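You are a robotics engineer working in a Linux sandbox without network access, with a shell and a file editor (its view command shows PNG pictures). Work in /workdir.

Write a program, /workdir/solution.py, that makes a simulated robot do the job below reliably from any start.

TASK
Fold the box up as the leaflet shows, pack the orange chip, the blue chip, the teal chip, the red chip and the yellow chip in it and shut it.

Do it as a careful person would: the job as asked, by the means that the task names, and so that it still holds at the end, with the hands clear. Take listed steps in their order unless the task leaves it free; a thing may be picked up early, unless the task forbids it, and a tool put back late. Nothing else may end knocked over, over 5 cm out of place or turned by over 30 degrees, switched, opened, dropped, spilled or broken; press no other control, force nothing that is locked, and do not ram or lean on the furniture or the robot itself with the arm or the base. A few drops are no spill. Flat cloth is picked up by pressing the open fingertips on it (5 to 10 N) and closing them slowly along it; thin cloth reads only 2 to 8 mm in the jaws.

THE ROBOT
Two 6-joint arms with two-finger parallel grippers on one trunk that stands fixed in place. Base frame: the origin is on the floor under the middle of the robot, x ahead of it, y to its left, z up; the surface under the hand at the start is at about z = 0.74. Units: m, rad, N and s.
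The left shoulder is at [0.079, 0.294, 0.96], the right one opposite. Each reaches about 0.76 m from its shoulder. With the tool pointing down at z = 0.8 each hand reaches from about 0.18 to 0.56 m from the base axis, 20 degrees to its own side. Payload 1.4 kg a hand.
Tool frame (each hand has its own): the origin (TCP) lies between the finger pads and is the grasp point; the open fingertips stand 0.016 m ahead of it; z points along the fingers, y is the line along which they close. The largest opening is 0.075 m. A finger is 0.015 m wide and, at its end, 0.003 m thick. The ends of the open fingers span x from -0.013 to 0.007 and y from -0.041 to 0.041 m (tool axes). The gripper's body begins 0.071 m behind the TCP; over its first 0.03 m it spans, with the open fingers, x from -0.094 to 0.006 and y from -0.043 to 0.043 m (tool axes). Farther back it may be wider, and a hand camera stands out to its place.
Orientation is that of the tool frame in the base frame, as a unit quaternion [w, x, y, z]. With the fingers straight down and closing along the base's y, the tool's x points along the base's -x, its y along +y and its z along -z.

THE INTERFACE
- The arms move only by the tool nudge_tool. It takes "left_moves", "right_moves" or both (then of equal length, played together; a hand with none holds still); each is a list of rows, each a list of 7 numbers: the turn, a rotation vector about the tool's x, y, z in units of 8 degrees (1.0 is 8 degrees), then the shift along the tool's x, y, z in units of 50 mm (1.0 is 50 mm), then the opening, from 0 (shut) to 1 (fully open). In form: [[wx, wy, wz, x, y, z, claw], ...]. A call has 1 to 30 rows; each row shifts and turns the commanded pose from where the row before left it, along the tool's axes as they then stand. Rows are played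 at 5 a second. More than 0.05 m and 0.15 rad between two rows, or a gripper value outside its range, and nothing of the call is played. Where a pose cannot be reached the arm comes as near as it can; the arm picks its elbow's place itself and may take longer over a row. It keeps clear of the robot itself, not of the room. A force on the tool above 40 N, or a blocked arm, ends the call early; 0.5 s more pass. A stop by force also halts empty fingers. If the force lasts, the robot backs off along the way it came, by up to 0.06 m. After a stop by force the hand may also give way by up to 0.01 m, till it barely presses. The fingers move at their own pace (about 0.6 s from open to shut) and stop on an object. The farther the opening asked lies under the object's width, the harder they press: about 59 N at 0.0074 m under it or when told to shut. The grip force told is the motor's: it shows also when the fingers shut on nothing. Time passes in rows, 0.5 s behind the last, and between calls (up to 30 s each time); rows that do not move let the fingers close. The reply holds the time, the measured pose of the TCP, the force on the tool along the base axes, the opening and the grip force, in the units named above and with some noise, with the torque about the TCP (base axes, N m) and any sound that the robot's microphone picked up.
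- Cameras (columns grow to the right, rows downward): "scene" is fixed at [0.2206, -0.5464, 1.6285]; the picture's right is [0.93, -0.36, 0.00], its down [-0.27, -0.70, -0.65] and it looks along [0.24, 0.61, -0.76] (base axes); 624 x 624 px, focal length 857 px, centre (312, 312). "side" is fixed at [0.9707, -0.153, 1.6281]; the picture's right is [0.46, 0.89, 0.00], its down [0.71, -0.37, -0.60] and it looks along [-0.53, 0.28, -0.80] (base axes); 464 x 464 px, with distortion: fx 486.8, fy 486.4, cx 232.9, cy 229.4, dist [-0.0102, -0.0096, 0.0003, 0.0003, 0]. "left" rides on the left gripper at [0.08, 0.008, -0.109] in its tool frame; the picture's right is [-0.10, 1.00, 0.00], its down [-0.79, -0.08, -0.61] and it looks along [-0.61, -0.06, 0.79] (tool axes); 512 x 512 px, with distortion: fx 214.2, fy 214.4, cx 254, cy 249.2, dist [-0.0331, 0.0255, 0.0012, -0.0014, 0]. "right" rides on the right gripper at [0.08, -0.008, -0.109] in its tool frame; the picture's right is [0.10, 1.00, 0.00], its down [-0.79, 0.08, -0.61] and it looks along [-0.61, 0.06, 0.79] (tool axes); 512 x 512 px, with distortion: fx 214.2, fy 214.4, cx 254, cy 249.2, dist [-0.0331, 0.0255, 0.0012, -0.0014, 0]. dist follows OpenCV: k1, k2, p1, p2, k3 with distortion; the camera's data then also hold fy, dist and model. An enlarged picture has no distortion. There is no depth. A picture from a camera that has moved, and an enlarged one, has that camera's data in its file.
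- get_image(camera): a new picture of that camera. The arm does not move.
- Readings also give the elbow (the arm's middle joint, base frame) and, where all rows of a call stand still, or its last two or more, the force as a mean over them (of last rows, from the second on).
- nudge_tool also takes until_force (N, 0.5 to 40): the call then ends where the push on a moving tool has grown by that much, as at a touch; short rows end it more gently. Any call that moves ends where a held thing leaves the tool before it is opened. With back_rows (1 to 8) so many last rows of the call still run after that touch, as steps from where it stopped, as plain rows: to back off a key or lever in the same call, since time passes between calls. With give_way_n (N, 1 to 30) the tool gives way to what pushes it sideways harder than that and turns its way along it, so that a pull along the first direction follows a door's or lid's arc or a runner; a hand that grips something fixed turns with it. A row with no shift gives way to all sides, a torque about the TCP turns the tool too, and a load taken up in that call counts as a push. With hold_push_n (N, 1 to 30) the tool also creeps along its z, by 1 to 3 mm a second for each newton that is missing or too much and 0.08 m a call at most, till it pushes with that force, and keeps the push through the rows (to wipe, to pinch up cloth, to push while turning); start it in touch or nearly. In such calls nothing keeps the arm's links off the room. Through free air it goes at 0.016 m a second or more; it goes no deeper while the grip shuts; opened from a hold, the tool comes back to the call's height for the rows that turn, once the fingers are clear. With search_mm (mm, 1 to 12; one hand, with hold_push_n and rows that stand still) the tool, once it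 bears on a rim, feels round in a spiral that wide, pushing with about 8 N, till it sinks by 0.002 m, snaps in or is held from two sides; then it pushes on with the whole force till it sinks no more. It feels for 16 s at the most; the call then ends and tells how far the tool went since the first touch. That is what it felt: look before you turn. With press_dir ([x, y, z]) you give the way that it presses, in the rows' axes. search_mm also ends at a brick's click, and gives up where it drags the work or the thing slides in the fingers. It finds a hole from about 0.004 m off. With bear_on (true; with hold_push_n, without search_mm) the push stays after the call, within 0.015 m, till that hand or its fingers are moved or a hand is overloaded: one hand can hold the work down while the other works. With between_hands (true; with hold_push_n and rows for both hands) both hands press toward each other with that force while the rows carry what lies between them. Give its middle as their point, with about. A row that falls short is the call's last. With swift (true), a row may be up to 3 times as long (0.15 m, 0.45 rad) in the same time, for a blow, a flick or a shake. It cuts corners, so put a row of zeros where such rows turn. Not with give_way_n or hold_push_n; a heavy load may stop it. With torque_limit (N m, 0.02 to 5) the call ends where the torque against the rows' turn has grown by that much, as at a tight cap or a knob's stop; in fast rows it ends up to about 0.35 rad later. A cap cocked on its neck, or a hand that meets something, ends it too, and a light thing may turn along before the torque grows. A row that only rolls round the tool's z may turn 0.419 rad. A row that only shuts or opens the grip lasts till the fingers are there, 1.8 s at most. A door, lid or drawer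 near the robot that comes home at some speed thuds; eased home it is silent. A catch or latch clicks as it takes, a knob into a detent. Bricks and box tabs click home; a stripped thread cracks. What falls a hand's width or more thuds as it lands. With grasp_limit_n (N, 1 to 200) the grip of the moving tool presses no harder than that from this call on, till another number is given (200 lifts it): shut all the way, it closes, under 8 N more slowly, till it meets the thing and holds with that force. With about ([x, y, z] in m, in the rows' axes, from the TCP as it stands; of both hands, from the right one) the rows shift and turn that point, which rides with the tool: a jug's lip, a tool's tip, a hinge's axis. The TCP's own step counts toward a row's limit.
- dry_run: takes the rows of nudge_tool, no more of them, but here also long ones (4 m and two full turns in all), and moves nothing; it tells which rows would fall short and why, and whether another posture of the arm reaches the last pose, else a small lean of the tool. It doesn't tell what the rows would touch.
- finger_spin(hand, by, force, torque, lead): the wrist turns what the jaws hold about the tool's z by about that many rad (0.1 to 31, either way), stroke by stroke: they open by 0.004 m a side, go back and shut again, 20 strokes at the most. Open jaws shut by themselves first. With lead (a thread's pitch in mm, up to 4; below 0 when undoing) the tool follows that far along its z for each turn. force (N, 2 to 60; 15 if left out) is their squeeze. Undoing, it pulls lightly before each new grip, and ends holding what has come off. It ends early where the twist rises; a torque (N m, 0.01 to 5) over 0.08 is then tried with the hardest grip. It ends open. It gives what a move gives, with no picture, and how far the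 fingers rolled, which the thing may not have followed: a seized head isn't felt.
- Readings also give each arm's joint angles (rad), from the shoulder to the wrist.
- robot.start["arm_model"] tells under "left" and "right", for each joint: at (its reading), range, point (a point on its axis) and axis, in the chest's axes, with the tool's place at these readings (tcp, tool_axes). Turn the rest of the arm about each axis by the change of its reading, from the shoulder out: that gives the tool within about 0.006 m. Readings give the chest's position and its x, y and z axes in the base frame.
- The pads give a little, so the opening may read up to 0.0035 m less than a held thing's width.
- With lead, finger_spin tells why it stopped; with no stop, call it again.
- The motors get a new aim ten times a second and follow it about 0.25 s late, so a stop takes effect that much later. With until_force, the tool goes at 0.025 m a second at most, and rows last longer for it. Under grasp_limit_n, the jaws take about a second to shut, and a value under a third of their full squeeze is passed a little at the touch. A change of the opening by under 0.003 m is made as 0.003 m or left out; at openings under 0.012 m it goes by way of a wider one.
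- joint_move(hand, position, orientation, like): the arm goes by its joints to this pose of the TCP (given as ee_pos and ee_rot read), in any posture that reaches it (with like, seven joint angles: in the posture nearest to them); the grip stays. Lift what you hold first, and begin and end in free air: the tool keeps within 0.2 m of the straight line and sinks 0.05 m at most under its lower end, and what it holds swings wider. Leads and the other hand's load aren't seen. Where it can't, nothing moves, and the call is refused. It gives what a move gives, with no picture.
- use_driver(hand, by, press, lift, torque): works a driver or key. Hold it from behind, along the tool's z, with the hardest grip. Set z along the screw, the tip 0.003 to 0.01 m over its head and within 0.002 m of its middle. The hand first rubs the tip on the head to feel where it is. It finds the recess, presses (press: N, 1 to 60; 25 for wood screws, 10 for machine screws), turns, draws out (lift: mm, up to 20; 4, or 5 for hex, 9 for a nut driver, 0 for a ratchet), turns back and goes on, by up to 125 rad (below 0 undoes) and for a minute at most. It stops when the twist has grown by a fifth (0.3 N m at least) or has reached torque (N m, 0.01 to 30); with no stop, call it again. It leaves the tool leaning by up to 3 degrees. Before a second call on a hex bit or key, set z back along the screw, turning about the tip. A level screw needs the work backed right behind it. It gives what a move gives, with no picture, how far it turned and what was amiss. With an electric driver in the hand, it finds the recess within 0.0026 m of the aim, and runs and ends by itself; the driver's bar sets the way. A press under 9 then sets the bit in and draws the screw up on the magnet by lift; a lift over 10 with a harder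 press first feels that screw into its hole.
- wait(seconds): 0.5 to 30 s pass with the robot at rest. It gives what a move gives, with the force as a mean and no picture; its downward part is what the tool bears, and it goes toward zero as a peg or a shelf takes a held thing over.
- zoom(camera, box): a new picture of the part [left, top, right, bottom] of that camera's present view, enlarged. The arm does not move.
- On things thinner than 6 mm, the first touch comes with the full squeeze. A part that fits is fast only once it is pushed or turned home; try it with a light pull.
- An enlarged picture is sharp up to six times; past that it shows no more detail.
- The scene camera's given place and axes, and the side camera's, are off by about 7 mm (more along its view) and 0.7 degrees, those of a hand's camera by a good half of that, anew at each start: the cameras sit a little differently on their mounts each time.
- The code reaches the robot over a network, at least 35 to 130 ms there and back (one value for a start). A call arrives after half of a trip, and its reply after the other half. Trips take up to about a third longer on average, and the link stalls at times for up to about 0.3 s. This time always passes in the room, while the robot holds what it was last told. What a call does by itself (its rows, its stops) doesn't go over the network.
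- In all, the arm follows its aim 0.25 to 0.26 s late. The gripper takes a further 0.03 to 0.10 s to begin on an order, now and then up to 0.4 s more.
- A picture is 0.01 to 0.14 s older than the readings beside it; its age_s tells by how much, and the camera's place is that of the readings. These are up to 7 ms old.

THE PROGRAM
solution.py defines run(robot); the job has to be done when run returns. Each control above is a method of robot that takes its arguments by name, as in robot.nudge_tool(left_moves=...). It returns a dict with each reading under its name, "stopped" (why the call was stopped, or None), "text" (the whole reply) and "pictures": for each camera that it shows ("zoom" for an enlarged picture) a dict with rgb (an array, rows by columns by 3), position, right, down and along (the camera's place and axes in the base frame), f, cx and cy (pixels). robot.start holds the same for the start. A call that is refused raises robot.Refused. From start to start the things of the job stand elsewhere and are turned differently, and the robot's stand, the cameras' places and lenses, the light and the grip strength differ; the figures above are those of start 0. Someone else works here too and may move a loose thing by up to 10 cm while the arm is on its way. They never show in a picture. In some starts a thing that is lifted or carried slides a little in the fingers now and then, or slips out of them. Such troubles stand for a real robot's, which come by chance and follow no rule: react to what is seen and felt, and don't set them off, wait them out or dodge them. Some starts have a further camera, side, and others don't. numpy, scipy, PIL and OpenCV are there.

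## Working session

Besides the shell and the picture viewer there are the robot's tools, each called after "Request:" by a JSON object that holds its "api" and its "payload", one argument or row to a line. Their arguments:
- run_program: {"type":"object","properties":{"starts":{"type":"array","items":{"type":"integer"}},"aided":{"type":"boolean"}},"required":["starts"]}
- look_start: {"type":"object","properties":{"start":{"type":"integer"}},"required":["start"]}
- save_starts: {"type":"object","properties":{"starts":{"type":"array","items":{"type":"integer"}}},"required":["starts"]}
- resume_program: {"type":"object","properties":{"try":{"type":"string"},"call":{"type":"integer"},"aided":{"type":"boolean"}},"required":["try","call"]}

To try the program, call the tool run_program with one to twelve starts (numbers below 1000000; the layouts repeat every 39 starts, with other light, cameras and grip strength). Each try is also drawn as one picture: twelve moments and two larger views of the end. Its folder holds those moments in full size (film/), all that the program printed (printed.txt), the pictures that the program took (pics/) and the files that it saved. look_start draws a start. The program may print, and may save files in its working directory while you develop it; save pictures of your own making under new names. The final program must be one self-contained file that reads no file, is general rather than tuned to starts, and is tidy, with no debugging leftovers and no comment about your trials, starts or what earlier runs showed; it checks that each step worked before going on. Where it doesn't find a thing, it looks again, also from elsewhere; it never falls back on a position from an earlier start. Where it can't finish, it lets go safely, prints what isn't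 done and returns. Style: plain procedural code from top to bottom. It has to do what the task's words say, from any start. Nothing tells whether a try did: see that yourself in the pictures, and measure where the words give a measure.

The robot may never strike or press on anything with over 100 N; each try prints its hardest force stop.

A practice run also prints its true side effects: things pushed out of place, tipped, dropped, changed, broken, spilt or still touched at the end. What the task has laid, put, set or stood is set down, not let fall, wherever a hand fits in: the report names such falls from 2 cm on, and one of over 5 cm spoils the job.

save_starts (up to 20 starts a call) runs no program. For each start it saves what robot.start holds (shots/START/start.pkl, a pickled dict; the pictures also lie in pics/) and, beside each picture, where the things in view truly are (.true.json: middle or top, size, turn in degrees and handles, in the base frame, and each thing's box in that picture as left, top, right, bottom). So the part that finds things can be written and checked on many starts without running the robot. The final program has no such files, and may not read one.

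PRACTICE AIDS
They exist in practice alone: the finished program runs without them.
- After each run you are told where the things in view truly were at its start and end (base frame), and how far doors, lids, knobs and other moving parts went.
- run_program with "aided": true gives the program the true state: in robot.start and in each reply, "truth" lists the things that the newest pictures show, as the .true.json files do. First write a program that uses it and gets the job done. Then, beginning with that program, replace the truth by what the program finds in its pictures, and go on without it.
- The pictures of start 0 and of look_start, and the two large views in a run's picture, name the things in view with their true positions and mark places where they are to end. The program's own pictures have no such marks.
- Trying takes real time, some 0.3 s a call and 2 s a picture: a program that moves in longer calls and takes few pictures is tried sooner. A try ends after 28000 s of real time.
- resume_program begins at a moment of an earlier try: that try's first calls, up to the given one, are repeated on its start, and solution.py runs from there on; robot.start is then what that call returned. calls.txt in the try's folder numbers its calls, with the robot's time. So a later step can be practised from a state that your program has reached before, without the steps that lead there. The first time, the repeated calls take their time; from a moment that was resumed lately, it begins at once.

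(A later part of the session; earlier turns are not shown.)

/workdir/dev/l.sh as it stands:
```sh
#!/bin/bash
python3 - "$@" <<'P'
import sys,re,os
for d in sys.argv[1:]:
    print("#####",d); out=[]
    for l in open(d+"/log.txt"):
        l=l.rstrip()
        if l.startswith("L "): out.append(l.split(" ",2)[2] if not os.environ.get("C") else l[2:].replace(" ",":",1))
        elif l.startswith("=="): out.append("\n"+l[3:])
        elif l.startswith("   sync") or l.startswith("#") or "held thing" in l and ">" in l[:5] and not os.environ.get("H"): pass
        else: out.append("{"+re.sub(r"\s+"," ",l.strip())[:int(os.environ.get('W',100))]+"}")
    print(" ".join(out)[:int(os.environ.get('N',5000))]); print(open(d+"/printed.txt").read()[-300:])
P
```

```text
truly, parts that move: box left back ear turns from 90 (shut) to 0 (open) degrees: 0 at the start, -5.1 to 146.8 on the way, 89.4 at the end; box left lid wing turns from 90 (shut) to 0 (open) degrees: 0 at the start, 0 to 148 on the way, 88.2 at the end; box back wall turns from 90 (shut) to 0 (open) degrees: -0 at the start, -0.8 to 90.6 on the way, 87.3 at the end; box lid turns from 90 (shut) to 0 (open) degrees: -0 at the start, -0.3 to 94.6 on the way, 94.6 at the end; box left side turns from 90 (shut) to 0 (open) degrees: 0 at the start, 0 to 136.9 on the way, 89.6 at the end; box lid flap turns from 90 (shut) to 0 (open) degrees: -0 at the start, -0 to 112.4 on the way, 83.8 at the end; box right lid wing turns from 90 (shut) to 0 (open) degrees: 0 at the start, 0 to 152.1 on the way, 89 at the end; box right back ear turns from 90 (shut) to 0 (open) degrees: 0 at the start, -12.7 to 143 on the way, 89.4 at the end
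The box is folded, packed and shut.

start 253: the program ran to its end; ended at 1653 s after 888 calls; force stops 1, the hardest at 40 N; side effects: none; picture: runs/128_start253/film.png
truly, at the start (base frame, m): box middle [0.475, 0.147, 0.741], turned -33.0 degrees; orange chip middle [0.368, -0.144, 0.757], turned -85.0 degrees; box inside top [0.476, 0.148, 0.743], turned -33.0 degrees; blue chip middle [0.415, -0.233, 0.757], turned -90.0 degrees; teal chip middle [0.456, -0.141, 0.757], turned -88.0 degrees; red chip middle [0.503, -0.23, 0.757], turned -84.0 degrees; yellow chip middle [0.544, -0.138, 0.757], turned -91.0 degrees; box left front ear middle [0.324, 0.133, 0.741], turned to -0.0 degrees (shut 90.0, open 0.0); box inner wall middle [0.397, 0.027, 0.741], turned to 0.0 degrees (shut 90.0, open 0.0); box wall top middle [0.411, 0.048, 0.741], turned to -0.0 degrees (shut 90.0, open 0.0); box front wall middle [0.425, 0.07, 0.741], turned to -0.0 degrees (shut 90.0, open 0.0); box left side middle [0.375, 0.212, 0.741], turned to 0.0 degrees (shut 90.0, open 0.0); blue work shorts middle [0.399, -0.669, 0.773], its own corners (two of the hem, then the upper outer ends) [[0.353, -0.659, 0.741], [0.362, -0.788, 0.741], [0.466, -0.787, 0.746], [0.492, -0.639, 0.742]], the middle of its top edge [0.419, -0.745, 0.741], 18% lying open; box right front ear middle [0.523, 0.003, 0.741], turned to -0.0 degrees (shut 90.0, open 0.0); box left back ear middle [0.425, 0.288, 0.741], turned to 0.0 degrees (shut 90.0, open 0.0); box back wall middle [0.525, 0.224, 0.741], turned to -0.0 degrees (shut 90.0, open 0.0)
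truly, at the end (base frame, m): box middle [0.374, 0.192, 0.741], turned -23.0 degrees; orange chip middle [0.332, 0.248, 0.751], turned -24.0 degrees; box inside top [0.375, 0.194, 0.743], turned -23.0 degrees; blue chip middle [0.442, 0.202, 0.751], turned -21.0 degrees; teal chip middle [0.387, 0.225, 0.751], turned -21.0 degrees; red chip middle [0.335, 0.188, 0.751], turned -23.0 degrees; yellow chip middle [0.398, 0.161, 0.751], turned -24.0 degrees; chip board middle [0.458, -0.186, 0.744], turned -88.0 degrees; yellow cloth middle [0.561, -0.359, 0.757], its own corners [[0.549, -0.377, 0.754], [0.437, -0.355, 0.749], [0.601, -0.299, 0.741], [0.676, -0.405, 0.741]], 28% lying open; box left back ear middle [0.334, 0.28, 0.764], turned to 89.4 degrees (shut 90.0, open 0.0); box back wall middle [0.401, 0.257, 0.764], turned to 87.2 degrees (shut 90.0, open 0.0); box left lid wing middle [0.291, 0.232, 0.768], turned to 88.0 degrees (shut 90.0, open 0.0); box left side middle [0.285, 0.229, 0.764], turned to 89.6 degrees (shut 90.0, open 0.0); box lid middle [0.377, 0.199, 0.785], turned to 94.1 degrees (shut 90.0, open 0.0); box right back ear middle [0.465, 0.225, 0.764], turned to 89.4 degrees (shut 90.0, open 0.0); box left front ear middle [0.286, 0.158, 0.764], turned to 89.6 degrees (shut 90.0, open 0.0)
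truly, parts that move: box left front ear turns from 90 (shut) to 0 (open) degrees: -0 at the start, -5.9 to 139.2 on the way, 89.6 at the end; box inner wall turns from 90 (shut) to 0 (open) degrees: 0 at the start, -1.4 to 110 on the way, 96.2 at the end; box wall top turns from 90 (shut) to 0 (open) degrees: -0 at the start, -0 to 117.6 on the way, 82.9 at the end; box front wall turns from 90 (shut) to 0 (open) degrees: -0 at the start, -0.5 to 90.6 on the way, 89.4 at the end; box left side turns from 90 (shut) to 0 (open) degrees: 0 at the start, 0 to 137.3 on the way, 89.6 at the end; box right front ear turns from 90 (shut) to 0 (open) degrees: -0 at the start, -13.8 to 136.3 on the way, 89.6 at the end; box left back ear turns from 90 (shut) to 0 (open) degrees: 0 at the start, -5.9 to 142.6 on the way, 89.4 at the end; box back wall turns from 90 (shut) to 0 (open) degrees: -0 at the start, -0.6 to 90.5 on the way, 87.2 at the end
The box is folded, packed and shut.

start 254: the program ran to its end; ended at 1698 s after 917 calls; force stops 1, the hardest at 41 N; side effects: none; picture: runs/128_start254/film.png
truly, at the start (base frame, m): box middle [0.483, 0.223, 0.741], turned -28.0 degrees; orange chip middle [0.339, -0.041, 0.757], turned -80.0 degrees; box inside top [0.484, 0.225, 0.743], turned -28.0 degrees; blue chip middle [0.394, -0.125, 0.757], turned -85.0 degrees; teal chip middle [0.427, -0.031, 0.757], turned -83.0 degrees; red chip middle [0.481, -0.115, 0.757], turned -79.0 degrees; yellow chip middle [0.514, -0.02, 0.757], turned -86.0 degrees; box left front ear middle [0.334, 0.195, 0.741], turned to -0.0 degrees (shut 90.0, open 0.0); box left side middle [0.377, 0.278, 0.741], turned to 0.0 degrees (shut 90.0, open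 0.0); box front wall middle [0.44, 0.142, 0.741], turned to -0.0 degrees (shut 90.0, open 0.0); box wall top middle [0.428, 0.119, 0.741], turned to -0.0 degrees (shut 90.0, open 0.0); box inner wall middle [0.417, 0.096, 0.741], turned to 0.0 degrees (shut 90.0, open 0.0); box left back ear middle [0.419, 0.359, 0.741], turned to 0.0 degrees (shut 90.0, open 0.0); chip board middle [0.432, -0.075, 0.744], turned -83.0 degrees; box back wall middle [0.525, 0.305, 0.741], turned to -0.0 degrees (shut 90.0, open 0.0); box right front ear middle [0.545, 0.085, 0.741], turned to -0.0 degrees (shut 90.0, open 0.0)
truly, at the end (base frame, m): box middle [0.378, 0.191, 0.741], turned -24.0 degrees; orange chip middle [0.339, 0.247, 0.751], turned -25.0 degrees; box inside top [0.379, 0.193, 0.743], turned -24.0 degrees; blue chip middle [0.448, 0.2, 0.751], turned -22.0 degrees; teal chip middle [0.392, 0.223, 0.751], turned -24.0 degrees; red chip middle [0.34, 0.188, 0.751], turned -25.0 degrees; yellow chip middle [0.404, 0.16, 0.751], turned -23.0 degrees; yellow cloth middle [0.561, -0.259, 0.757], its own corners [[0.549, -0.277, 0.754], [0.437, -0.255, 0.749], [0.601, -0.199, 0.741], [0.677, -0.305, 0.741]], 28% lying open; box left back ear middle [0.341, 0.281, 0.764], turned to 89.4 degrees (shut 90.0, open 0.0); chip board middle [0.432, -0.075, 0.744], turned -83.0 degrees; blue work shorts middle [0.399, -0.569, 0.773], its own corners (two of the hem, then the upper outer ends) [[0.353, -0.559, 0.741], [0.362, -0.688, 0.741], [0.467, -0.687, 0.746], [0.492, -0.539, 0.742]], the middle of its top edge [0.419, -0.645, 0.741], 18% lying open; box back wall middle [0.407, 0.255, 0.764], turned to 87.7 degrees (shut 90.0, open 0.0); box left lid wing middle [0.296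, 0.234, 0.766], turned to 87.6 degrees (shut 90.0, open 0.0); box left side middle [0.29, 0.231, 0.764], turned to 89.7 degrees (shut 90.0, open 0.0); box lid middle [0.381, 0.198, 0.783], turned to 95.1 degrees (shut 90.0, open 0.0); box right back ear middle [0.47, 0.222, 0.764], turned to 89.4 degrees (shut 90.0, open 0.0)
truly, parts that move: box left front ear turns from 90 (shut) to 0 (open) degrees: -0 at the start, -7 to 138.7 on the way, 89.6 at the end; box left side turns from 90 (shut) to 0 (open) degrees: 0 at the start, 0 to 137.8 on the way, 89.7 at the end; box front wall turns from 90 (shut) to 0 (open) degrees: -0 at the start, -0.1 to 90.6 on the way, 89.4 at the end; box wall top turns from 90 (shut) to 0 (open) degrees: -0 at the start, -0 to 137.5 on the way, 83.5 at the end; box inner wall turns from 90 (shut) to 0 (open) degrees: 0 at the start, -1.4 to 109.4 on the way, 95.5 at the end; box left back ear turns from 90 (shut) to 0 (open) degrees: 0 at the start, -6.9 to 137.8 on the way, 89.4 at the end; box back wall turns from 90 (shut) to 0 (open) degrees: -0 at the start, -0.5 to 90.6 on the way, 87.7 at the end; box right front ear turns from 90 (shut) to 0 (open) degrees: -0 at the start, -11.9 to 137 on the way, 89.6 at the end
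The box is folded, packed and shut.

start 258: the program ran to its end; ended at 1925 s after 976 calls; force stops 0; side effects: none; picture: runs/128_start258/film.png
truly, at the start (base frame, m): box middle [0.495, 0.149, 0.741], turned -34.0 degrees; orange chip middle [0.427, -0.115, 0.757], turned -93.0 degrees; box inside top [0.496, 0.15, 0.743], turned -34.0 degrees; blue chip middle [0.461, -0.209, 0.757], turned -98.0 degrees; teal chip middle [0.514, -0.124, 0.757], turned -96.0 degrees; red chip middle [0.549, -0.218, 0.757], turned -92.0 degrees; yellow chip middle [0.602, -0.133, 0.757], turned -99.0 degrees; box left front ear middle [0.344, 0.137, 0.741], turned to -0.0 degrees (shut 90.0, open 0.0); box inner wall middle [0.415, 0.03, 0.741], turned to 0.0 degrees (shut 90.0, open 0.0); chip board middle [0.51, -0.169, 0.744], turned -96.0 degrees; box wall top middle [0.429, 0.051, 0.741], turned to -0.0 degrees (shut 90.0, open 0.0); box front wall middle [0.444, 0.073, 0.741], turned to -0.0 degrees (shut 90.0, open 0.0); box left side middle [0.396, 0.215, 0.741], turned to 0.0 degrees (shut 90.0, open 0.0); yellow cloth middle [0.611, -0.359, 0.757], its own corners [[0.599, -0.377, 0.754], [0.487, -0.355, 0.749], [0.651, -0.299, 0.741], [0.726, -0.405, 0.741]], 28% lying open; box right front ear middle [0.541, 0.004, 0.741], turned to -0.0 degrees (shut 90.0, open 0.0); box left back ear middle [0.447, 0.291, 0.741], turned to 0.0 degrees (shut 90.0, open 0.0)
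truly, at the end (base frame, m): box middle [0.378, 0.189, 0.741], turned -23.0 degrees; orange chip middle [0.339, 0.247, 0.751], turned -25.0 degrees; box inside top [0.379, 0.19, 0.743], turned -23.0 degrees; blue chip middle [0.447, 0.201, 0.751], turned -22.0 degrees; teal chip middle [0.393, 0.224, 0.751], turned -23.0 degrees; red chip middle [0.339, 0.187, 0.751], turned -23.0 degrees; yellow chip middle [0.404, 0.16, 0.751], turned -23.0 degrees; chip board middle [0.51, -0.169, 0.744], turned -96.0 degrees; box left back ear middle [0.338, 0.277, 0.764], turned to 89.4 degrees (shut 90.0, open 0.0); yellow cloth middle [0.611, -0.359, 0.757], its own corners [[0.599, -0.377, 0.754], [0.487, -0.355, 0.749], [0.651, -0.299, 0.741], [0.726, -0.405, 0.741]], 28% lying open; box back wall middle [0.405, 0.253, 0.764], turned to 87.3 degrees (shut 90.0, open 0.0); box left lid wing middle [0.295, 0.23, 0.767], turned to 89.3 degrees (shut 90.0, open 0.0); box left side middle [0.289, 0.227, 0.764], turned to 89.7 degrees (shut 90.0, open 0.0); box lid middle [0.381, 0.195, 0.784], turned to 95.0 degrees (shut 90.0, open 0.0); box right back ear middle [0.469, 0.222, 0.764], turned to 89.4 degrees (shut 90.0, open 0.0); box left front ear middle [0.29, 0.155, 0.764], turned to 89.6 degrees (shut 90.0, open 0.0)
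truly, parts that move: box left front ear turns from 90 (shut) to 0 (open) degrees: -0 at the start, -3.6 to 139.2 on the way, 89.6 at the end; box inner wall turns from 90 (shut) to 0 (open) degrees: 0 at the start, -1.5 to 109.8 on the way, 95.3 at the end; box wall top turns from 90 (shut) to 0 (open) degrees: -0 at the start, -0.2 to 124.3 on the way, 83.7 at the end; box front wall turns from 90 (shut) to 0 (open) degrees: -0 at the start, -0.2 to 90.6 on the way, 89.4 at the end; box left side turns from 90 (shut) to 0 (open) degrees: 0 at the start, 0 to 136.2 on the way, 89.7 at the end; box right front ear turns from 90 (shut) to 0 (open) degrees: -0 at the start, -14.4 to 139.8 on the way, 89.6 at the end; box left back ear turns from 90 (shut) to 0 (open) degrees: 0 at the start, -3.6 to 143.2 on the way, 89.4 at the end; box left lid wing turns from 90 (shut) to 0 (open) degrees: 0 at the start, 0 to 150.5 on the way, 89.3 at the end
The box is folded, packed and shut.

start 259: the program ran to its end; ended at 1773 s after 934 calls; force stops 2, the hardest at 40 N; side effects: none; picture: runs/128_start259/film.png
truly, at the start (base frame, m): box middle [0.389, 0.245, 0.741], turned -50.0 degrees; orange chip middle [0.562, -0.064, 0.757], turned 110.0 degrees; box inside top [0.391, 0.246, 0.743], turned -50.0 degrees; blue chip middle [0.493, 0.009, 0.757], turned 105.0 degrees; teal chip middle [0.478, -0.09, 0.757], turned 107.0 degrees; red chip middle [0.409, -0.017, 0.757], turned 111.0 degrees; yellow chip middle [0.394, -0.116, 0.757], turned 104.0 degrees; box wall top middle [0.3, 0.169, 0.741], turned to -0.0 degrees (shut 90.0, open 0.0); box inner wall middle [0.28, 0.153, 0.741], turned to 0.0 degrees (shut 90.0, open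 0.0); box front wall middle [0.319, 0.186, 0.741], turned to -0.0 degrees (shut 90.0, open 0.0); box left front ear middle [0.24, 0.275, 0.741], turned to -0.0 degrees (shut 90.0, open 0.0); box right front ear middle [0.394, 0.093, 0.741], turned to -0.0 degrees (shut 90.0, open 0.0); box left side middle [0.312, 0.336, 0.741], turned to 0.0 degrees (shut 90.0, open 0.0); chip board middle [0.465, -0.047, 0.744], turned 107.0 degrees; box right side middle [0.466, 0.154, 0.741], turned to 0.0 degrees (shut 90.0, open 0.0); box back wall middle [0.459, 0.304, 0.741], turned to -0.0 degrees (shut 90.0, open 0.0)
truly, at the end (base frame, m): box middle [0.384, 0.193, 0.741], turned -25.0 degrees; orange chip middle [0.346, 0.252, 0.751], turned 152.0 degrees; box inside top [0.385, 0.195, 0.743], turned -25.0 degrees; blue chip middle [0.451, 0.204, 0.751], turned 158.0 degrees; teal chip middle [0.4, 0.227, 0.751], turned 154.0 degrees; red chip middle [0.346, 0.189, 0.751], turned 155.0 degrees; yellow chip middle [0.404, 0.159, 0.751], turned 155.0 degrees; yellow cloth middle [0.511, -0.259, 0.757], its own corners [[0.499, -0.277, 0.754], [0.387, -0.255, 0.749], [0.551, -0.199, 0.741], [0.626, -0.305, 0.741]], 28% lying open; box left back ear middle [0.347, 0.283, 0.764], turned to 89.4 degrees (shut 90.0, open 0.0); box back wall middle [0.414, 0.257, 0.764], turned to 87.3 degrees (shut 90.0, open 0.0); blue work shorts middle [0.349, -0.569, 0.773], its own corners (two of the hem, then the upper outer ends) [[0.303, -0.559, 0.741], [0.312, -0.688, 0.741], [0.416, -0.687, 0.746], [0.442, -0.539, 0.742]], the middle of its top edge [0.369, -0.645, 0.741], 18% lying open; chip board middle [0.465, -0.047, 0.744], turned 107.0 degrees; box left lid wing middle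 [0.303, 0.236, 0.766], turned to 89.1 degrees (shut 90.0, open 0.0); box left side middle [0.297, 0.233, 0.764], turned to 89.7 degrees (shut 90.0, open 0.0); box lid middle [0.387, 0.2, 0.783], turned to 95.3 degrees (shut 90.0, open 0.0); box right back ear middle [0.477, 0.224, 0.764], turned to 89.4 degrees (shut 90.0, open 0.0)
truly, parts that move: box wall top turns from 90 (shut) to 0 (open) degrees: -0 at the start, -0.1 to 129.7 on the way, 83 at the end; box inner wall turns from 90 (shut) to 0 (open) degrees: 0 at the start, -1.2 to 110.4 on the way, 96 at the end; box front wall turns from 90 (shut) to 0 (open) degrees: -0 at the start, -0.3 to 90.6 on the way, 89.4 at the end; box left front ear turns from 90 (shut) to 0 (open) degrees: -0 at the start, -11.4 to 138 on the way, 89.6 at the end; box right front ear turns from 90 (shut) to 0 (open) degrees: -0 at the start, -12.8 to 141.5 on the way, 89.6 at the end; box left side turns from 90 (shut) to 0 (open) degrees: 0 at the start, 0 to 139.9 on the way, 89.7 at the end; box right side turns from 90 (shut) to 0 (open) degrees: 0 at the start, 0 to 140.6 on the way, 89.7 at the end; box back wall turns from 90 (shut) to 0 (open) degrees: -0 at the start, -0.3 to 90.5 on the way, 87.3 at the end
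The box is folded, packed and shut.

start 260: the program ran to its end; ended at 1590 s after 885 calls; force stops 1, the hardest at 40 N; side effects: none; picture: runs/128_start260/film.png
truly, at the start (base frame, m): box middle [0.46, 0.214, 0.741], turned -108.0 degrees; orange chip middle [0.461, 0.008, 0.757], turned -180.0 degrees; box inside top [0.462, 0.214, 0.743], turned -108.0 degrees; blue chip middle [0.369, -0.032, 0.757], turned 175.0 degrees; teal chip middle [0.457, -0.08, 0.757], turned 177.0 degrees; red chip middle [0.365, -0.12, 0.757], turned -179.0 degrees; yellow chip middle [0.453, -0.168, 0.757], turned 174.0 degrees; box right front ear middle [0.334, 0.13, 0.741], turned to -0.0 degrees (shut 90.0, open 0.0); box front wall middle [0.373, 0.243, 0.741], turned to -0.0 degrees (shut 90.0, open 0.0); box wall top middle [0.348, 0.251, 0.741], turned to -0.0 degrees (shut 90.0, open 0.0); box right side middle [0.423, 0.101, 0.741], turned to 0.0 degrees (shut 90.0, open 0.0); chip board middle [0.412, -0.078, 0.744], turned 177.0 degrees; box inner wall middle [0.324, 0.259, 0.741], turned to 0.0 degrees (shut 90.0, open 0.0); box right back ear middle [0.51, 0.073, 0.741], turned to 0.0 degrees (shut 90.0, open 0.0); box back wall middle [0.547, 0.186, 0.741], turned to -0.0 degrees (shut 90.0, open 0.0); box left front ear middle [0.408, 0.357, 0.741], turned to -0.0 degrees (shut 90.0, open 0.0)
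truly, at the end (base frame, m): box middle [0.37, 0.192, 0.741], turned -22.0 degrees; orange chip middle [0.331, 0.249, 0.751], turned 155.0 degrees; box inside top [0.37, 0.194, 0.743], turned -22.0 degrees; blue chip middle [0.439, 0.203, 0.751], turned 160.0 degrees; teal chip middle [0.385, 0.224, 0.751], turned -113.0 degrees; red chip middle [0.333, 0.187, 0.751], turned -112.0 degrees; yellow chip middle [0.394, 0.16, 0.751], turned -113.0 degrees; chip board middle [0.412, -0.078, 0.744], turned 177.0 degrees; box left back ear middle [0.329, 0.28, 0.764], turned to 89.4 degrees (shut 90.0, open 0.0); yellow cloth middle [0.611, -0.309, 0.757], its own corners [[0.599, -0.327, 0.754], [0.487, -0.305, 0.749], [0.651, -0.249, 0.741], [0.726, -0.355, 0.741]], 28% lying open; box back wall middle [0.396, 0.257, 0.764], turned to 87.3 degrees (shut 90.0, open 0.0); box left lid wing middle [0.286, 0.232, 0.767], turned to 88.4 degrees (shut 90.0, open 0.0); box left side middle [0.28, 0.229, 0.764], turned to 89.7 degrees (shut 90.0, open 0.0); box lid middle [0.372, 0.199, 0.784], turned to 94.8 degrees (shut 90.0, open 0.0); box right back ear middle [0.461, 0.226, 0.764], turned to 89.4 degrees (shut 90.0, open 0.0); blue work shorts middle [0.449, -0.619, 0.773], its own corners (two of the hem, then the upper outer ends) [[0.403, -0.609, 0.741], [0.412, -0.738, 0.741], [0.516, -0.737, 0.746], [0.542, -0.589, 0.742]], the middle of its top edge [0.469, -0.695, 0.741], 18% lying open
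truly, parts that move: box right front ear turns from 90 (shut) to 0 (open) degrees: -0 at the start, -13.9 to 138.9 on the way, 89.6 at the end; box front wall turns from 90 (shut) to 0 (open) degrees: -0 at the start, -0.1 to 90.6 on the way, 89.4 at the end; box wall top turns from 90 (shut) to 0 (open) degrees: -0 at the start, -0 to 116.6 on the way, 84.1 at the end; box right side turns from 90 (shut) to 0 (open) degrees: 0 at the start, 0 to 140.8 on the way, 88.9 at the end; box inner wall turns from 90 (shut) to 0 (open) degrees: 0 at the start, 0 to 108.9 on the way, 94.9 at the end; box right back ear turns from 90 (shut) to 0 (open) degrees: 0 at the start, -13.9 to 139.2 on the way, 89.4 at the end; box back wall turns from 90 (shut) to 0 (open) degrees: -0 at the start, -0.4 to 90.6 on the way, 87.3 at the end; box left front ear turns from 90 (shut) to 0 (open) degrees: -0 at the start, -12.4 to 140.8 on the way, 89.6 at the end
The box is folded, packed and shut.

start 262: the program ran to its end; ended at 1761 s after 934 calls; force stops 0; side effects: none; picture: runs/128_start262/film.png
truly, at the start (base frame, m): box middle [0.434, 0.243, 0.741], turned 124.0 degrees; orange chip middle [0.313, -0.092, 0.757], turned -87.0 degrees; box inside top [0.433, 0.242, 0.743], turned 124.0 degrees; blue chip middle [0.357, -0.182, 0.757], turned -92.0 degrees; teal chip middle [0.401, -0.092, 0.757], turned -90.0 degrees; red chip middle [0.445, -0.183, 0.757], turned -86.0 degrees; yellow chip middle [0.489, -0.093, 0.757], turned -93.0 degrees; box lid middle [0.286, 0.145, 0.741], turned to 0.0 degrees (shut 90.0, open 0.0); box back wall middle [0.358, 0.193, 0.741], turned to -0.0 degrees (shut 90.0, open 0.0); chip board middle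 [0.401, -0.137, 0.744], turned -90.0 degrees; box lid flap middle [0.217, 0.1, 0.741], turned to 0.0 degrees (shut 90.0, open 0.0); box left lid wing middle [0.344, 0.053, 0.741], turned to 0.0 degrees (shut 90.0, open 0.0); box right lid wing middle [0.223, 0.234, 0.741], turned to 0.0 degrees (shut 90.0, open 0.0); box left back ear middle [0.424, 0.094, 0.741], turned to 0.0 degrees (shut 90.0, open 0.0); box right back ear middle [0.293, 0.292, 0.741], turned to 0.0 degrees (shut 90.0, open 0.0); box left side middle [0.5, 0.144, 0.741], turned to 0.0 degrees (shut 90.0, open 0.0)
truly, at the end (base frame, m): box middle [0.382, 0.188, 0.741], turned -25.0 degrees; orange chip middle [0.345, 0.246, 0.751], turned -117.0 degrees; box inside top [0.383, 0.19, 0.743], turned -25.0 degrees; blue chip middle [0.451, 0.196, 0.751], turned -23.0 degrees; teal chip middle [0.397, 0.218, 0.751], turned -25.0 degrees; red chip middle [0.345, 0.182, 0.751], turned -26.0 degrees; yellow chip middle [0.408, 0.153, 0.751], turned -25.0 degrees; yellow cloth middle [0.511, -0.309, 0.757], its own corners [[0.499, -0.327, 0.754], [0.387, -0.305, 0.749], [0.551, -0.249, 0.741], [0.626, -0.355, 0.741]], 28% lying open; chip board middle [0.401, -0.137, 0.744], turned -90.0 degrees; box left back ear middle [0.345, 0.278, 0.764], turned to 89.4 degrees (shut 90.0, open 0.0); box back wall middle [0.411, 0.252, 0.764], turned to 88.0 degrees (shut 90.0, open 0.0); box left lid wing middle [0.3, 0.231, 0.766], turned to 87.6 degrees (shut 90.0, open 0.0); box left side middle [0.294, 0.228, 0.764], turned to 89.6 degrees (shut 90.0, open 0.0); box lid middle [0.385, 0.194, 0.783], turned to 94.8 degrees (shut 90.0, open 0.0); blue work shorts middle [0.349, -0.619, 0.773], its own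 corners (two of the hem, then the upper outer ends) [[0.303, -0.609, 0.741], [0.312, -0.738, 0.741], [0.416, -0.737, 0.746], [0.442, -0.589, 0.742]], the middle of its top edge [0.369, -0.695, 0.741], 18% lying open; box right back ear middle [0.474, 0.219, 0.764], turned to 89.4 degrees (shut 90.0, open 0.0)
truly, parts that move: box lid turns from 90 (shut) to 0 (open) degrees: 0 at the start, -0.4 to 94.8 on the way, 94.8 at the end; box back wall turns from 90 (shut) to 0 (open) degrees: -0 at the start, -0.5 to 90.5 on the way, 88 at the end; box lid flap turns from 90 (shut) to 0 (open) degrees: 0 at the start, 0 to 112.3 on the way, 85 at the end; box left lid wing turns from 90 (shut) to 0 (open) degrees: 0 at the start, 0 to 149.1 on the way, 87.6 at the end; box right lid wing turns from 90 (shut) to 0 (open) degrees: 0 at the start, 0 to 154.4 on the way, 87.6 at the end; box left back ear turns from 90 (shut) to 0 (open) degrees: 0 at the start, -3.9 to 141.6 on the way, 89.4 at the end; box right back ear turns from 90 (shut) to 0 (open) degrees: 0 at the start, -4.1 to 141.9 on the way, 89.4 at the end; box left side turns from 90 (shut) to 0 (open) degrees: 0 at the start, 0 to 136.3 on the way, 89.6 at the end
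The box is folded, packed and shut.

start 263: the program ran to its end; ended at 1759 s after 924 calls; force stops 4, the hardest at 45 N; side effects: none; picture: runs/128_start263/film.png
truly, at the start (base frame, m): box middle [0.383, 0.213, 0.741], turned 169.0 degrees; orange chip middle [0.279, -0.145, 0.757], turned -83.0 degrees; box inside top [0.383, 0.211, 0.743], turned 169.0 degrees; blue chip middle [0.329, -0.231, 0.757], turned -88.0 degrees; teal chip middle [0.367, -0.139, 0.757], turned -86.0 degrees; red chip middle [0.417, -0.225, 0.757], turned -82.0 degrees; yellow chip middle [0.455, -0.132, 0.757], turned -89.0 degrees; chip board middle [0.37, -0.183, 0.744], turned -86.0 degrees; box back wall middle [0.365, 0.123, 0.741], turned to -0.0 degrees (shut 90.0, open 0.0); box right back ear middle [0.249, 0.147, 0.741], turned to 0.0 degrees (shut 90.0, open 0.0); box lid middle [0.348, 0.038, 0.741], turned to 0.0 degrees (shut 90.0, open 0.0); box right side middle [0.266, 0.236, 0.741], turned to 0.0 degrees (shut 90.0, open 0.0); box left back ear middle [0.482, 0.1, 0.741], turned to 0.0 degrees (shut 90.0, open 0.0); box left side middle [0.5, 0.189, 0.741], turned to 0.0 degrees (shut 90.0, open 0.0); box front wall middle [0.401, 0.303, 0.741], turned to -0.0 degrees (shut 90.0, open 0.0); box right lid wing middle [0.241, 0.056, 0.741], turned to 0.0 degrees (shut 90.0, open 0.0)
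truly, at the end (base frame, m): box middle [0.369, 0.193, 0.741], turned -23.0 degrees; orange chip middle [0.331, 0.251, 0.751], turned -115.0 degrees; box inside top [0.369, 0.195, 0.743], turned -23.0 degrees; blue chip middle [0.44, 0.201, 0.751], turned -21.0 degrees; teal chip middle [0.383, 0.224, 0.751], turned -24.0 degrees; red chip middle [0.332, 0.188, 0.751], turned -23.0 degrees; yellow chip middle [0.394, 0.159, 0.751], turned -23.0 degrees; chip board middle [0.37, -0.183, 0.744], turned -86.0 degrees; yellow cloth middle [0.511, -0.359, 0.757], its own corners [[0.499, -0.377, 0.754], [0.387, -0.355, 0.749], [0.551, -0.299, 0.741], [0.626, -0.405, 0.741]], 28% lying open; box left back ear middle [0.33, 0.282, 0.764], turned to 89.4 degrees (shut 90.0, open 0.0); box back wall middle [0.397, 0.258, 0.764], turned to 87.3 degrees (shut 90.0, open 0.0); box left lid wing middle [0.286, 0.235, 0.768], turned to 87.6 degrees (shut 90.0, open 0.0); box left side middle [0.28, 0.232, 0.764], turned to 89.7 degrees (shut 90.0, open 0.0); box lid middle [0.372, 0.2, 0.785], turned to 94.4 degrees (shut 90.0, open 0.0); box right back ear middle [0.46, 0.226, 0.764], turned to 89.4 degrees (shut 90.0, open 0.0); box left front ear middle [0.28, 0.16, 0.764], turned to 89.6 degrees (shut 90.0, open 0.0)
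truly, parts that move: box back wall turns from 90 (shut) to 0 (open) degrees: -0 at the start, -0.6 to 90.5 on the way, 87.3 at the end; box right back ear turns from 90 (shut) to 0 (open) degrees: 0 at the start, -10.7 to 142.3 on the way, 89.4 at the end; box lid turns from 90 (shut) to 0 (open) degrees: 0 at the start, -0.3 to 94.4 on the way, 94.4 at the end; box right side turns from 90 (shut) to 0 (open) degrees: 0 at the start, 0 to 139.6 on the way, 89 at the end; box left back ear turns from 90 (shut) to 0 (open) degrees: 0 at the start, -14.1 to 141 on the way, 89.4 at the end; box left side turns from 90 (shut) to 0 (open) degrees: 0 at the start, 0 to 141.2 on the way, 89.7 at the end; box front wall turns from 90 (shut) to 0 (open) degrees: -0 at the start, -0.1 to 90.6 on the way, 89.4 at the end; box right lid wing turns from 90 (shut) to 0 (open) degrees: 0 at the start, 0 to 148.4 on the way, 88.2 at the end
The box is folded, packed and shut.

start 264: the program ran to its end; ended at 1763 s after 900 calls; force stops 0; side effects: none; picture: runs/128_start264/film.png
truly, at the start (base frame, m): box middle [0.344, 0.141, 0.741], turned 1.0 degrees; orange chip middle [0.262, -0.202, 0.757], turned -70.0 degrees; box inside top [0.344, 0.143, 0.743], turned 1.0 degrees; blue chip middle [0.331, -0.274, 0.757], turned -75.0 degrees; teal chip middle [0.346, -0.175, 0.757], turned -73.0 degrees; red chip middle [0.415, -0.248, 0.757], turned -69.0 degrees; yellow chip middle [0.43, -0.149, 0.757], turned -76.0 degrees; box left front ear middle [0.226, 0.045, 0.741], turned to -0.0 degrees (shut 90.0, open 0.0); chip board middle [0.359, -0.218, 0.744], turned -73.0 degrees; box front wall middle [0.345, 0.05, 0.741], turned to -0.0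 degrees (shut 90.0, open 0.0); box wall top middle [0.346, 0.024, 0.741], turned to -0.0 degrees (shut 90.0, open 0.0); box inner wall middle [0.346, -0.002, 0.741], turned to 0.0 degrees (shut 90.0, open 0.0); box left side middle [0.225, 0.14, 0.741], turned to 0.0 degrees (shut 90.0, open 0.0); box left back ear middle [0.224, 0.231, 0.741], turned to 0.0 degrees (shut 90.0, open 0.0); box right front ear middle [0.464, 0.049, 0.741], turned to -0.0 degrees (shut 90.0, open 0.0); box back wall middle [0.343, 0.233, 0.741], turned to -0.0 degrees (shut 90.0, open 0.0)
truly, at the end (base frame, m): box middle [0.361, 0.178, 0.741], turned -24.0 degrees; orange chip middle [0.322, 0.234, 0.751], turned -117.0 degrees; box inside top [0.362, 0.18, 0.743], turned -24.0 degrees; blue chip middle [0.43, 0.189, 0.751], turned -21.0 degrees; teal chip middle [0.375, 0.209, 0.751], turned -24.0 degrees; red chip middle [0.323, 0.175, 0.751], turned -25.0 degrees; yellow chip middle [0.385, 0.147, 0.751], turned -24.0 degrees; chip board middle [0.359, -0.218, 0.744], turned -73.0 degrees; yellow cloth middle [0.511, -0.409, 0.757], its own corners [[0.499, -0.427, 0.754], [0.387, -0.405, 0.749], [0.551, -0.349, 0.741], [0.626, -0.455, 0.741]], 28% lying open; box left back ear middle [0.323, 0.268, 0.764], turned to 89.5 degrees (shut 90.0, open 0.0); box back wall middle [0.389, 0.243, 0.764], turned to 87.4 degrees (shut 90.0, open 0.0); box left lid wing middle [0.278, 0.221, 0.767], turned to 87.6 degrees (shut 90.0, open 0.0); box left side middle [0.273, 0.218, 0.764], turned to 89.6 degrees (shut 90.0, open 0.0); box lid middle [0.364, 0.185, 0.784], turned to 95.1 degrees (shut 90.0, open 0.0); box right back ear middle [0.453, 0.21, 0.764], turned to 89.4 degrees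 (shut 90.0, open 0.0); box left front ear middle [0.272, 0.146, 0.764], turned to 89.6 degrees (shut 90.0, open 0.0)
truly, parts that move: box left front ear turns from 90 (shut) to 0 (open) degrees: -0 at the start, -6 to 139.1 on the way, 89.6 at the end; box front wall turns from 90 (shut) to 0 (open) degrees: -0 at the start, -0.1 to 90.6 on the way, 89.5 at the end; box wall top turns from 90 (shut) to 0 (open) degrees: -0 at the start, -0 to 123 on the way, 84.6 at the end; box inner wall turns from 90 (shut) to 0 (open) degrees: 0 at the start, -1.4 to 109.3 on the way, 95.9 at the end; box left side turns from 90 (shut) to 0 (open) degrees: 0 at the start, 0 to 137.2 on the way, 89.6 at the end; box left back ear turns from 90 (shut) to 0 (open) degrees: 0 at the start, -6 to 142.4 on the way, 89.5 at the end; box right front ear turns from 90 (shut) to 0 (open) degrees: -0 at the start, -14.7 to 137.7 on the way, 89.6 at the end; box back wall turns from 90 (shut) to 0 (open) degrees: -0 at the start, -0.7 to 90.5 on the way, 87.4 at the end
The box is folded, packed and shut.

start 267: the program ran to its end; ended at 1654 s after 904 calls; force stops 3, the hardest at 51 N; side effects: none; picture: runs/128_start267/film.png
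truly, at the start (base frame, m): box middle [0.412, 0.277, 0.741], turned 38.0 degrees; orange chip middle [0.341, -0.054, 0.757], turned -74.0 degrees; box inside top [0.411, 0.278, 0.743], turned 38.0 degrees; blue chip middle [0.404, -0.132, 0.757], turned -79.0 degrees; teal chip middle [0.427, -0.035, 0.757], turned -77.0 degrees; red chip middle [0.489, -0.113, 0.757], turned -73.0 degrees; yellow chip middle [0.512, -0.015, 0.757], turned -80.0 degrees; box left front ear middle [0.376, 0.13, 0.741], turned to -0.0 degrees (shut 90.0, open 0.0); box left side middle [0.318, 0.204, 0.741], turned to 0.0 degrees (shut 90.0, open 0.0); box left back ear middle [0.262, 0.276, 0.741], turned to 0.0 degrees (shut 90.0, open 0.0); blue work shorts middle [0.399, -0.569, 0.773], its own corners (two of the hem, then the upper outer ends) [[0.353, -0.559, 0.741], [0.362, -0.688, 0.741], [0.466, -0.687, 0.746], [0.492, -0.539, 0.742]], the middle of its top edge [0.419, -0.645, 0.741], 18% lying open; box front wall middle [0.468, 0.205, 0.741], turned to -0.0 degrees (shut 90.0, open 0.0); box wall top middle [0.484, 0.184, 0.741], turned to -0.0 degrees (shut 90.0, open 0.0); box inner wall middle [0.5, 0.164, 0.741], turned to -0.0 degrees (shut 90.0, open 0.0); box back wall middle [0.356, 0.35, 0.741], turned to -0.0 degrees (shut 90.0, open 0.0); box left lid wing middle [0.215, 0.353, 0.741], turned to 0.0 degrees (shut 90.0, open 0.0)
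truly, at the end (base frame, m): box middle [0.385, 0.179, 0.741], turned -26.0 degrees; orange chip middle [0.348, 0.237, 0.751], turned -28.0 degrees; box inside top [0.386, 0.18, 0.743], turned -26.0 degrees; blue chip middle [0.455, 0.187, 0.751], turned -24.0 degrees; teal chip middle [0.401, 0.211, 0.751], turned -26.0 degrees; red chip middle [0.347, 0.178, 0.751], turned -25.0 degrees; yellow chip middle [0.411, 0.147, 0.751], turned -27.0 degrees; yellow cloth middle [0.561, -0.259, 0.757], its own corners [[0.549, -0.277, 0.754], [0.437, -0.255, 0.749], [0.601, -0.199, 0.741], [0.676, -0.305, 0.741]], 28% lying open; box left back ear middle [0.35, 0.269, 0.764], turned to 89.4 degrees (shut 90.0, open 0.0); chip board middle [0.437, -0.079, 0.744], turned -77.0 degrees; blue work shorts middle [0.399, -0.569, 0.773], its own corners (two of the hem, then the upper outer ends) [[0.353, -0.559, 0.741], [0.362, -0.688, 0.741], [0.466, -0.687, 0.746], [0.492, -0.539, 0.742]], the middle of its top edge [0.419, -0.645, 0.741], 18% lying open; box back wall middle [0.416, 0.242, 0.764], turned to 87.3 degrees (shut 90.0, open 0.0); box left lid wing middle [0.304, 0.223, 0.767], turned to 89.3 degrees (shut 90.0, open 0.0); box left side middle [0.298, 0.221, 0.764], turned to 89.6 degrees (shut 90.0, open 0.0); box lid middle [0.388, 0.185, 0.784], turned to 95.0 degrees (shut 90.0, open 0.0); box right back ear middle [0.478, 0.207, 0.764], turned to 89.4 degrees (shut 90.0, open 0.0)
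truly, parts that move: box left front ear turns from 90 (shut) to 0 (open) degrees: -0 at the start, -7.4 to 137.5 on the way, 89.6 at the end; box left side turns from 90 (shut) to 0 (open) degrees: 0 at the start, 0 to 138 on the way, 89.6 at the end; box left back ear turns from 90 (shut) to 0 (open) degrees: 0 at the start, -7.4 to 137.7 on the way, 89.4 at the end; box front wall turns from 90 (shut) to 0 (open) degrees: -0 at the start, -0.1 to 90.6 on the way, 89.5 at the end; box wall top turns from 90 (shut) to 0 (open) degrees: -0 at the start, -0 to 125 on the way, 81.8 at the end; box inner wall turns from 90 (shut) to 0 (open) degrees: -0 at the start, -1.3 to 109.7 on the way, 98.4 at the end; box back wall turns from 90 (shut) to 0 (open) degrees: -0 at the start, -0.5 to 90.6 on the way, 87.3 at the end; box left lid wing turns from 90 (shut) to 0 (open) degrees: 0 at the start, 0 to 151.8 on the way, 89.3 at the end
The box is folded, packed and shut.
```

```bash
cd /workdir; cd runs; N=2600 W=70 ../dev/l.sh 128_start213; grep -a "^#w" 128_start213/log.txt | sed 's/\.\]/]/g; s/\. / /g; s/  */ /g; s/box \[[^]]*\]//' | cut -c1-130 | head -64; grep -ah "carry gap" 128_start202/log.txt | tr '\n' ' '
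```

```text
##### 128_start213

calibrate @0 t=0 lv 0 0 {cal 30 right 14 worst [4. 4. 5. 5.]} {gauge [ 9. -7.] -1.0} 
find_board @98 t=123 lv 0 0 
fold_sides @102 t=131 lv 0 0 {BLOCKED slide row 17 (left): 40 N [1020, 1866]} slide(mv-42,89)* slide(mv18,-14) r:Fals(rs18) r:Fals(rs36)* r+(rs72) r+(rs84) carry(err-4,2,-1) r:Fals(ls6/0) r:Fals(ls16/11 err-3,0,-1) r:Fals(ls26) r+(ls74) r+(ls84) 
fold_ears @254 t=469 lv -2 0 e(rbe50) e(rbe82) e(lbe52 err-4,1,-1)* e(lbe84 err-3,1,-1) carry(mv-7,9) e(rfe48) e(rfe86) e(lfe60)* e(lfe86) square_up(rs85)* square_up(ls82) 
fold_front_wall @404 t=757 lv -2 0 r:Fals(wt12) r:Fals(wt26/21) r:Fals(wt34/28 mv3,7) r+(wt66) r+(wt80 mv1,-7) carry(mv-3,10) (fw0) {> 532 heard: click, click} wrap_wall(fw92 wt81 iw96 mv2,-6) 
crease_lid @546 t=1037 lv -3 -3 r:Fals(rw14)* r+(rw16)* r+(rw32 mv-12,-7)* r+(rw70) {BLOCKED roll_up row 7 (left): 49 N [1169, 1866]} r(rw72 err0,4,-0) {BLOCKED roll_up the left cannot reach [0.29 0.42 0.76] [1169, 1866]} r(rw72) r+(rw88)* carry() r:Fals(lw4) r:Fals(lw8 err-4,2,-1)* r:Fals(lw30) r+(lw73) r+(lw86) r+(lw92) carry() r:Fals(f10 mv-2,6) r:Fals(f40 err0,5,-1)* r+(f56) 
fold_back_wall @785 t=1578 lv -2 -3 tip_back(bw37 mv4,-6) 
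pack orange @797 t=1615 lv -2 -3 carry() () {orange at 359,-89 e-2,-1,0} {BLOCKED put_chip row 9 (right): the held thing left the tool; the comm} put_chip() {orange none} {orange at 359,-11 e-2,-2,0} put_chip() {orange in -43,33,1 e1,-2,0} 
pack blue @850 t=1692 lv -2 -3 {blue at 413,-174 e-4,-1,0} put_chip() {blue in 46,34,-1 e-1,0,0} 
pack teal @871 t=1721 lv -2 -3 {teal at 446,-80 e-2,-2,0} put_chip() {teal in -3,33,1 e-2,0,0} 
pack red @898 t=1757 lv -2 -3 {red at 498,-165 e-6,-3,0} put_chip() {red in -34,-20,0 e2,-2,0} 
pack yellow @918 t=1783 lv -2 -3 {yellow at 530,-70 e-6,-4,0} {BLOCKED put_chip row 12 (right): the held thing left the tool; the com} put_chip() {yellow none} {yellow at 440,53 e-5,-6,0} put_chip(mv2,16) {yellow in 30,-23,-7 e-0,2,0} 
shut @955 t=1829 lv -2 -3 close_lid(bw89? l92 f67/84)**
The box is folded, packed and shut.

#w 490 I [-22.4 -4.1 33.5] O [45.6 1.9] psi -25 F [2 0 1]  1 G 0 g75.0 0.5 78.8 1.4 85.0 83.8 82.6 83.8 
#w 491 I [-32.7 -3.1 31.3] O [36.2 1.6] psi -23 F [ 7 -1 2]  3 G 1 g75.0 -0.1 78.8 1.4 85.0 83.8 82.6 83.8 
#w 492 I [-32.2 -2.4 30.6] O [36.4 0.3] psi -24 F [ 5 4 -7]  -2 G 0 g75.0 -0.0 78.8 1.4 85.0 83.8 82.6 83.8 
#w 493 I [-31.8 -2 33.6] O [36.2 2.1] psi -25 F [ 2 7 -11]  -3 G 0 g75.0 1.7 78.8 1.4 85.0 83.8 82.6 83.8 
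#w 494 I [-31.9 -3.2 36.6] O [36 4.8] psi -25 F [ 3 6 -9]  -2 G 0 g75.0 5.4 78.8 1.4 85.0 83.8 82.6 83.8 
#w 495 I [-38.1 -5.5 55.9] O [29.2 22.8] psi -27 F [ 6 3 -7]  -1 G 0 g75.0 30.7 79.8 1.4 85.0 83.8 82.6 83.8 
#w 496 I [-53.1 -6 74.1] O [12.8 38.4] psi -30 F [ 4 3 -4]  1 G 0 g75.0 58.1 81.3 1.4 85.0 83.9 82.6 83.8 
#w 497 I [-71.9 -9.4 89 ] O [-7.9 50 ] psi -33 F [ 1 2 -1]  0 G 0 g75.0 56.8 95.0 1.7 85.2 83.9 82.4 83.8 
#w 499 I [-17.9 -7 46.8] O [49.8 14.6] psi -26 F [ 0 -1 2]  1 G 0 g75.0 22.6 79.3 1.5 85.1 83.9 82.4 83.8 
#w 500 I [-3.4 -7.2 41.1] O [51.4 4.3] psi -34 F [ 2 -1 1]  1 G 0 g66.0 22.6 79.3 1.5 85.1 83.9 82.4 83.8 
#w 501 I [-18.7 -6.1 44.2] O [33.9 4.5] psi -37 F [ 2 -1 1]  1 G 0 g66.0 22.6 79.3 1.5 85.1 83.9 82.4 83.8 
#w 502 I [-20.9 -5.5 46.2] O [31.4 6 ] psi -38 F [ 2 -0 1]  2 G 0 g66.0 22.6 79.3 1.5 85.1 83.9 82.4 83.8 
#w 503 I [-26.3 -5.8 57.4] O [21.8 12.2] psi -44 F [ 2 -0 -1]  -1 G 0 g66.0 34.8 79.2 1.5 85.1 83.9 82.4 83.8 
#w 504 I [-30.5 -6.9 68.8] O [13.2 19.1] psi -49 F [ 2 -1 -2]  1 G 1 g66.2 48.9 79.2 1.5 85.1 83.9 82.4 83.8 
#w 505 I [-30.2 -5.8 72 ] O [11.6 20.6] psi -51 F [ 2 1 -2]  -1 G 2 g66.2 52.2 79.2 1.5 85.1 83.9 82.4 83.8 
#w 506 I [-30.6 -5.4 75.6] O [ 8.6 22.3] psi -54 F [ 0 3 -5]  -1 G 2 g66.2 57.9 79.2 1.5 85.1 83.9 82.4 83.8 
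#w 507 I [-30.4 -5.7 77 ] O [ 8.3 23.3] psi -54 F [ 3 2 -3]  -2 G 2 g66.2 59.2 79.2 1.5 85.1 83.9 82.4 83.8 
#w 508 I [-33.7 -6.1 80.3] O [ 3.3 25.4] psi -56 F [ 3 2 -3]  1 G 2 g66.2 68.1 79.2 1.5 85.3 85.4 82.4 83.8 
#w 509 I [-31.4 -6.2 76.9] O [ 1.6 26.8] psi -57 F [ 3 3 -3]  0 G 2 g60.0 72.6 79.2 1.5 86.2 86.2 82.2 83.8 
#w 510 I [-29.8 -6.7 73.3] O [-0.3 28.3] psi -57 F [ 2 3 -3]  1 G 2 g53.8 76.3 77.5 1.1 89.3 89.0 82.2 83.8 
#w 511 I [-28.2 -7.1 71.1] O [-1.9 30.3] psi -58 F [ 1 3 -3]  1 G 2 g48.5 79.6 75.7 1.0 92.3 92.0 82.2 83.8 
#w 512 I [-31.9 -10.2 64.9] O [-3.6 29.6] psi -52 F [ 1 2 -2]  -1 G 1 g45.3 81.4 72.7 1.0 92.6 92.3 82.3 83.8 
#w 513 I [-34.8 -9.3 57.6] O [-3.7 28.5] psi -43 F [-1 4 -2]  -1 G 1 g42.6 81.0 76.2 1.6 93.0 92.5 83.2 83.8 
#w 514 I [-36 -9.6 51.8] O [-3.5 29.1] psi -35 F [-2 3 -1]  2 G 1 g39.6 80.0 85.8 3.0 93.5 92.4 86.1 83.8 
#w 515 I [-34.5 -9.4 47 ] O [ 0.5 29.3] psi -27 F [0 2 2]  4 G 0 g39.3 76.8 95.9 3.3 90.2 88.8 89.1 83.8 
#w 516 I [-33.7 -10.1 43.6] O [-0.3 29.4] psi -24 F [ 2 -1 5]  7 G 0 g36.3 76.2 97.5 6.4 89.3 88.9 90.0 83.8 
#w 517 I [-34.4 -9.6 42.2] O [-1.8 30.8] psi -20 F [ 4 -3 9]  12 G 7 g34.5 76.9 91.9 16.5 90.7 90.3 90.2 83.8 
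#w 518 I [-34.8 -9.7 38.9] O [-2.3 30.1] psi -16 F [ 5 -5 14]  21 G 12 g33.6 78.7 85.1 28.8 93.1 92.9 90.7 83.8 
#w 519 I [-32.8 -7 22.8] O [-7.2 17.3] psi -13 F [ 1 -1 5]  6 G 2 g26.2 88.2 98.0 43.9 89.5 89.5 90.7 83.8 
#w 520 I [-31 -5.3 21.8] O [-6.7 17.9] psi -10 F [ 0 -0 4]  3 G 2 g24.6 88.3 98.1 47.6 89.5 89.5 90.7 83.8 
#w 523 I [-28.2 -4.1 20.5] O [-6.2 18.5] psi -6 F [-1 -0 4]  7 G 2 g22.1 88.5 98.0 53.7 89.5 89.5 90.7 83.8 
#w 524 I [-29.8 -3.2 13.2] O [-6.9 14.1] psi 2 F [-0 -0 4]  8 G 8 g23.0 88.7 98.0 59.7 89.5 89.6 90.7 83.8 
#w 525 I [-30 -3.5 13.5] O [-8.9 14.3] psi 2 F [-0 -1 4]  8 G 34 g21.2 90.6 90.1 68.4 90.9 90.8 89.4 83.8 
#w 526 I [-22.2 -1.2 14.3] O [-5.9 13.8] psi -1 F [ 0 -1 4]  5 G 33 g16.3 89.3 80.5 84.8 89.8 89.7 88.6 83.8 
#w 527 I [-17.9 -0.7 15.6] O [-5.8 14.3] psi -6 F [ 0 -0 3]  8 G 34 g12.2 89.1 72.4 99.9 89.5 89.5 88.4 83.8 
#w 528 I [-17.7 -0.7 15.4] O [-5 13] psi -12 F [-1 -0 3]  7 G 38 g12.9 89.1 71.0 102.5 89.5 89.5 88.4 83.8 
#w 529 I [-19.7 -4 12.9] O [-9.1 13 ] psi 0 F [-0 -1 4]  6 G 28 g10.6 90.6 68.6 107.8 90.9 90.9 88.2 83.8 
#w 530 I [-15.1 0.7 13.7] O [-6.1 13.4] psi -3 F [-2 0 1]  6 G 33 g9.0 89.9 70.7 109.4 89.6 89.6 88.3 83.8 
#w 531 I [-15.5 -1.4 11.9] O [-6.5 11.9] psi -1 F [-2 1 7]  9 G 24 g9.0 90.0 74.6 105.6 89.6 89.6 88.5 83.8 
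#w 532 I [-15.5 -0 11.8] O [-6.5 11.8] psi 0 F [-2 1 10]  19 G 24 g9.0 90.1 79.8 100.7 89.6 89.6 88.7 83.8 
#w 533 I [-14.7 -1.4 9.6] O [-5.7 9.7] psi 0 F [-2 2 14]  24 G 24 g9.0 90.1 80.1 100.4 89.7 89.7 88.7 83.8 
#w 534 I [-15 -0.4 11.7] O [-6 11.7] psi 0 F [-2 2 3]  9 G 24 g9.0 90.1 80.3 100.2 89.7 89.7 88.8 83.8 
#w 535 I [-19.8 -7.6 8.2] O [10.1 9 ] psi 1 F [-0 1 -1]  1 G 0 g29.9 89.4 80.8 98.2 89.6 89.6 88.8 83.8 
#   carry gap 2.6 20.1 #   carry gap 2.6 20.8 #   carry gap 2.6 19.3 #   carry gap 2.6 20.7 #   carry gap 2.6 20.2 #   carry gap 2.6 20.2 #   carry gap 2.6 20.4 #   carry gap 2.6 19.5 
```

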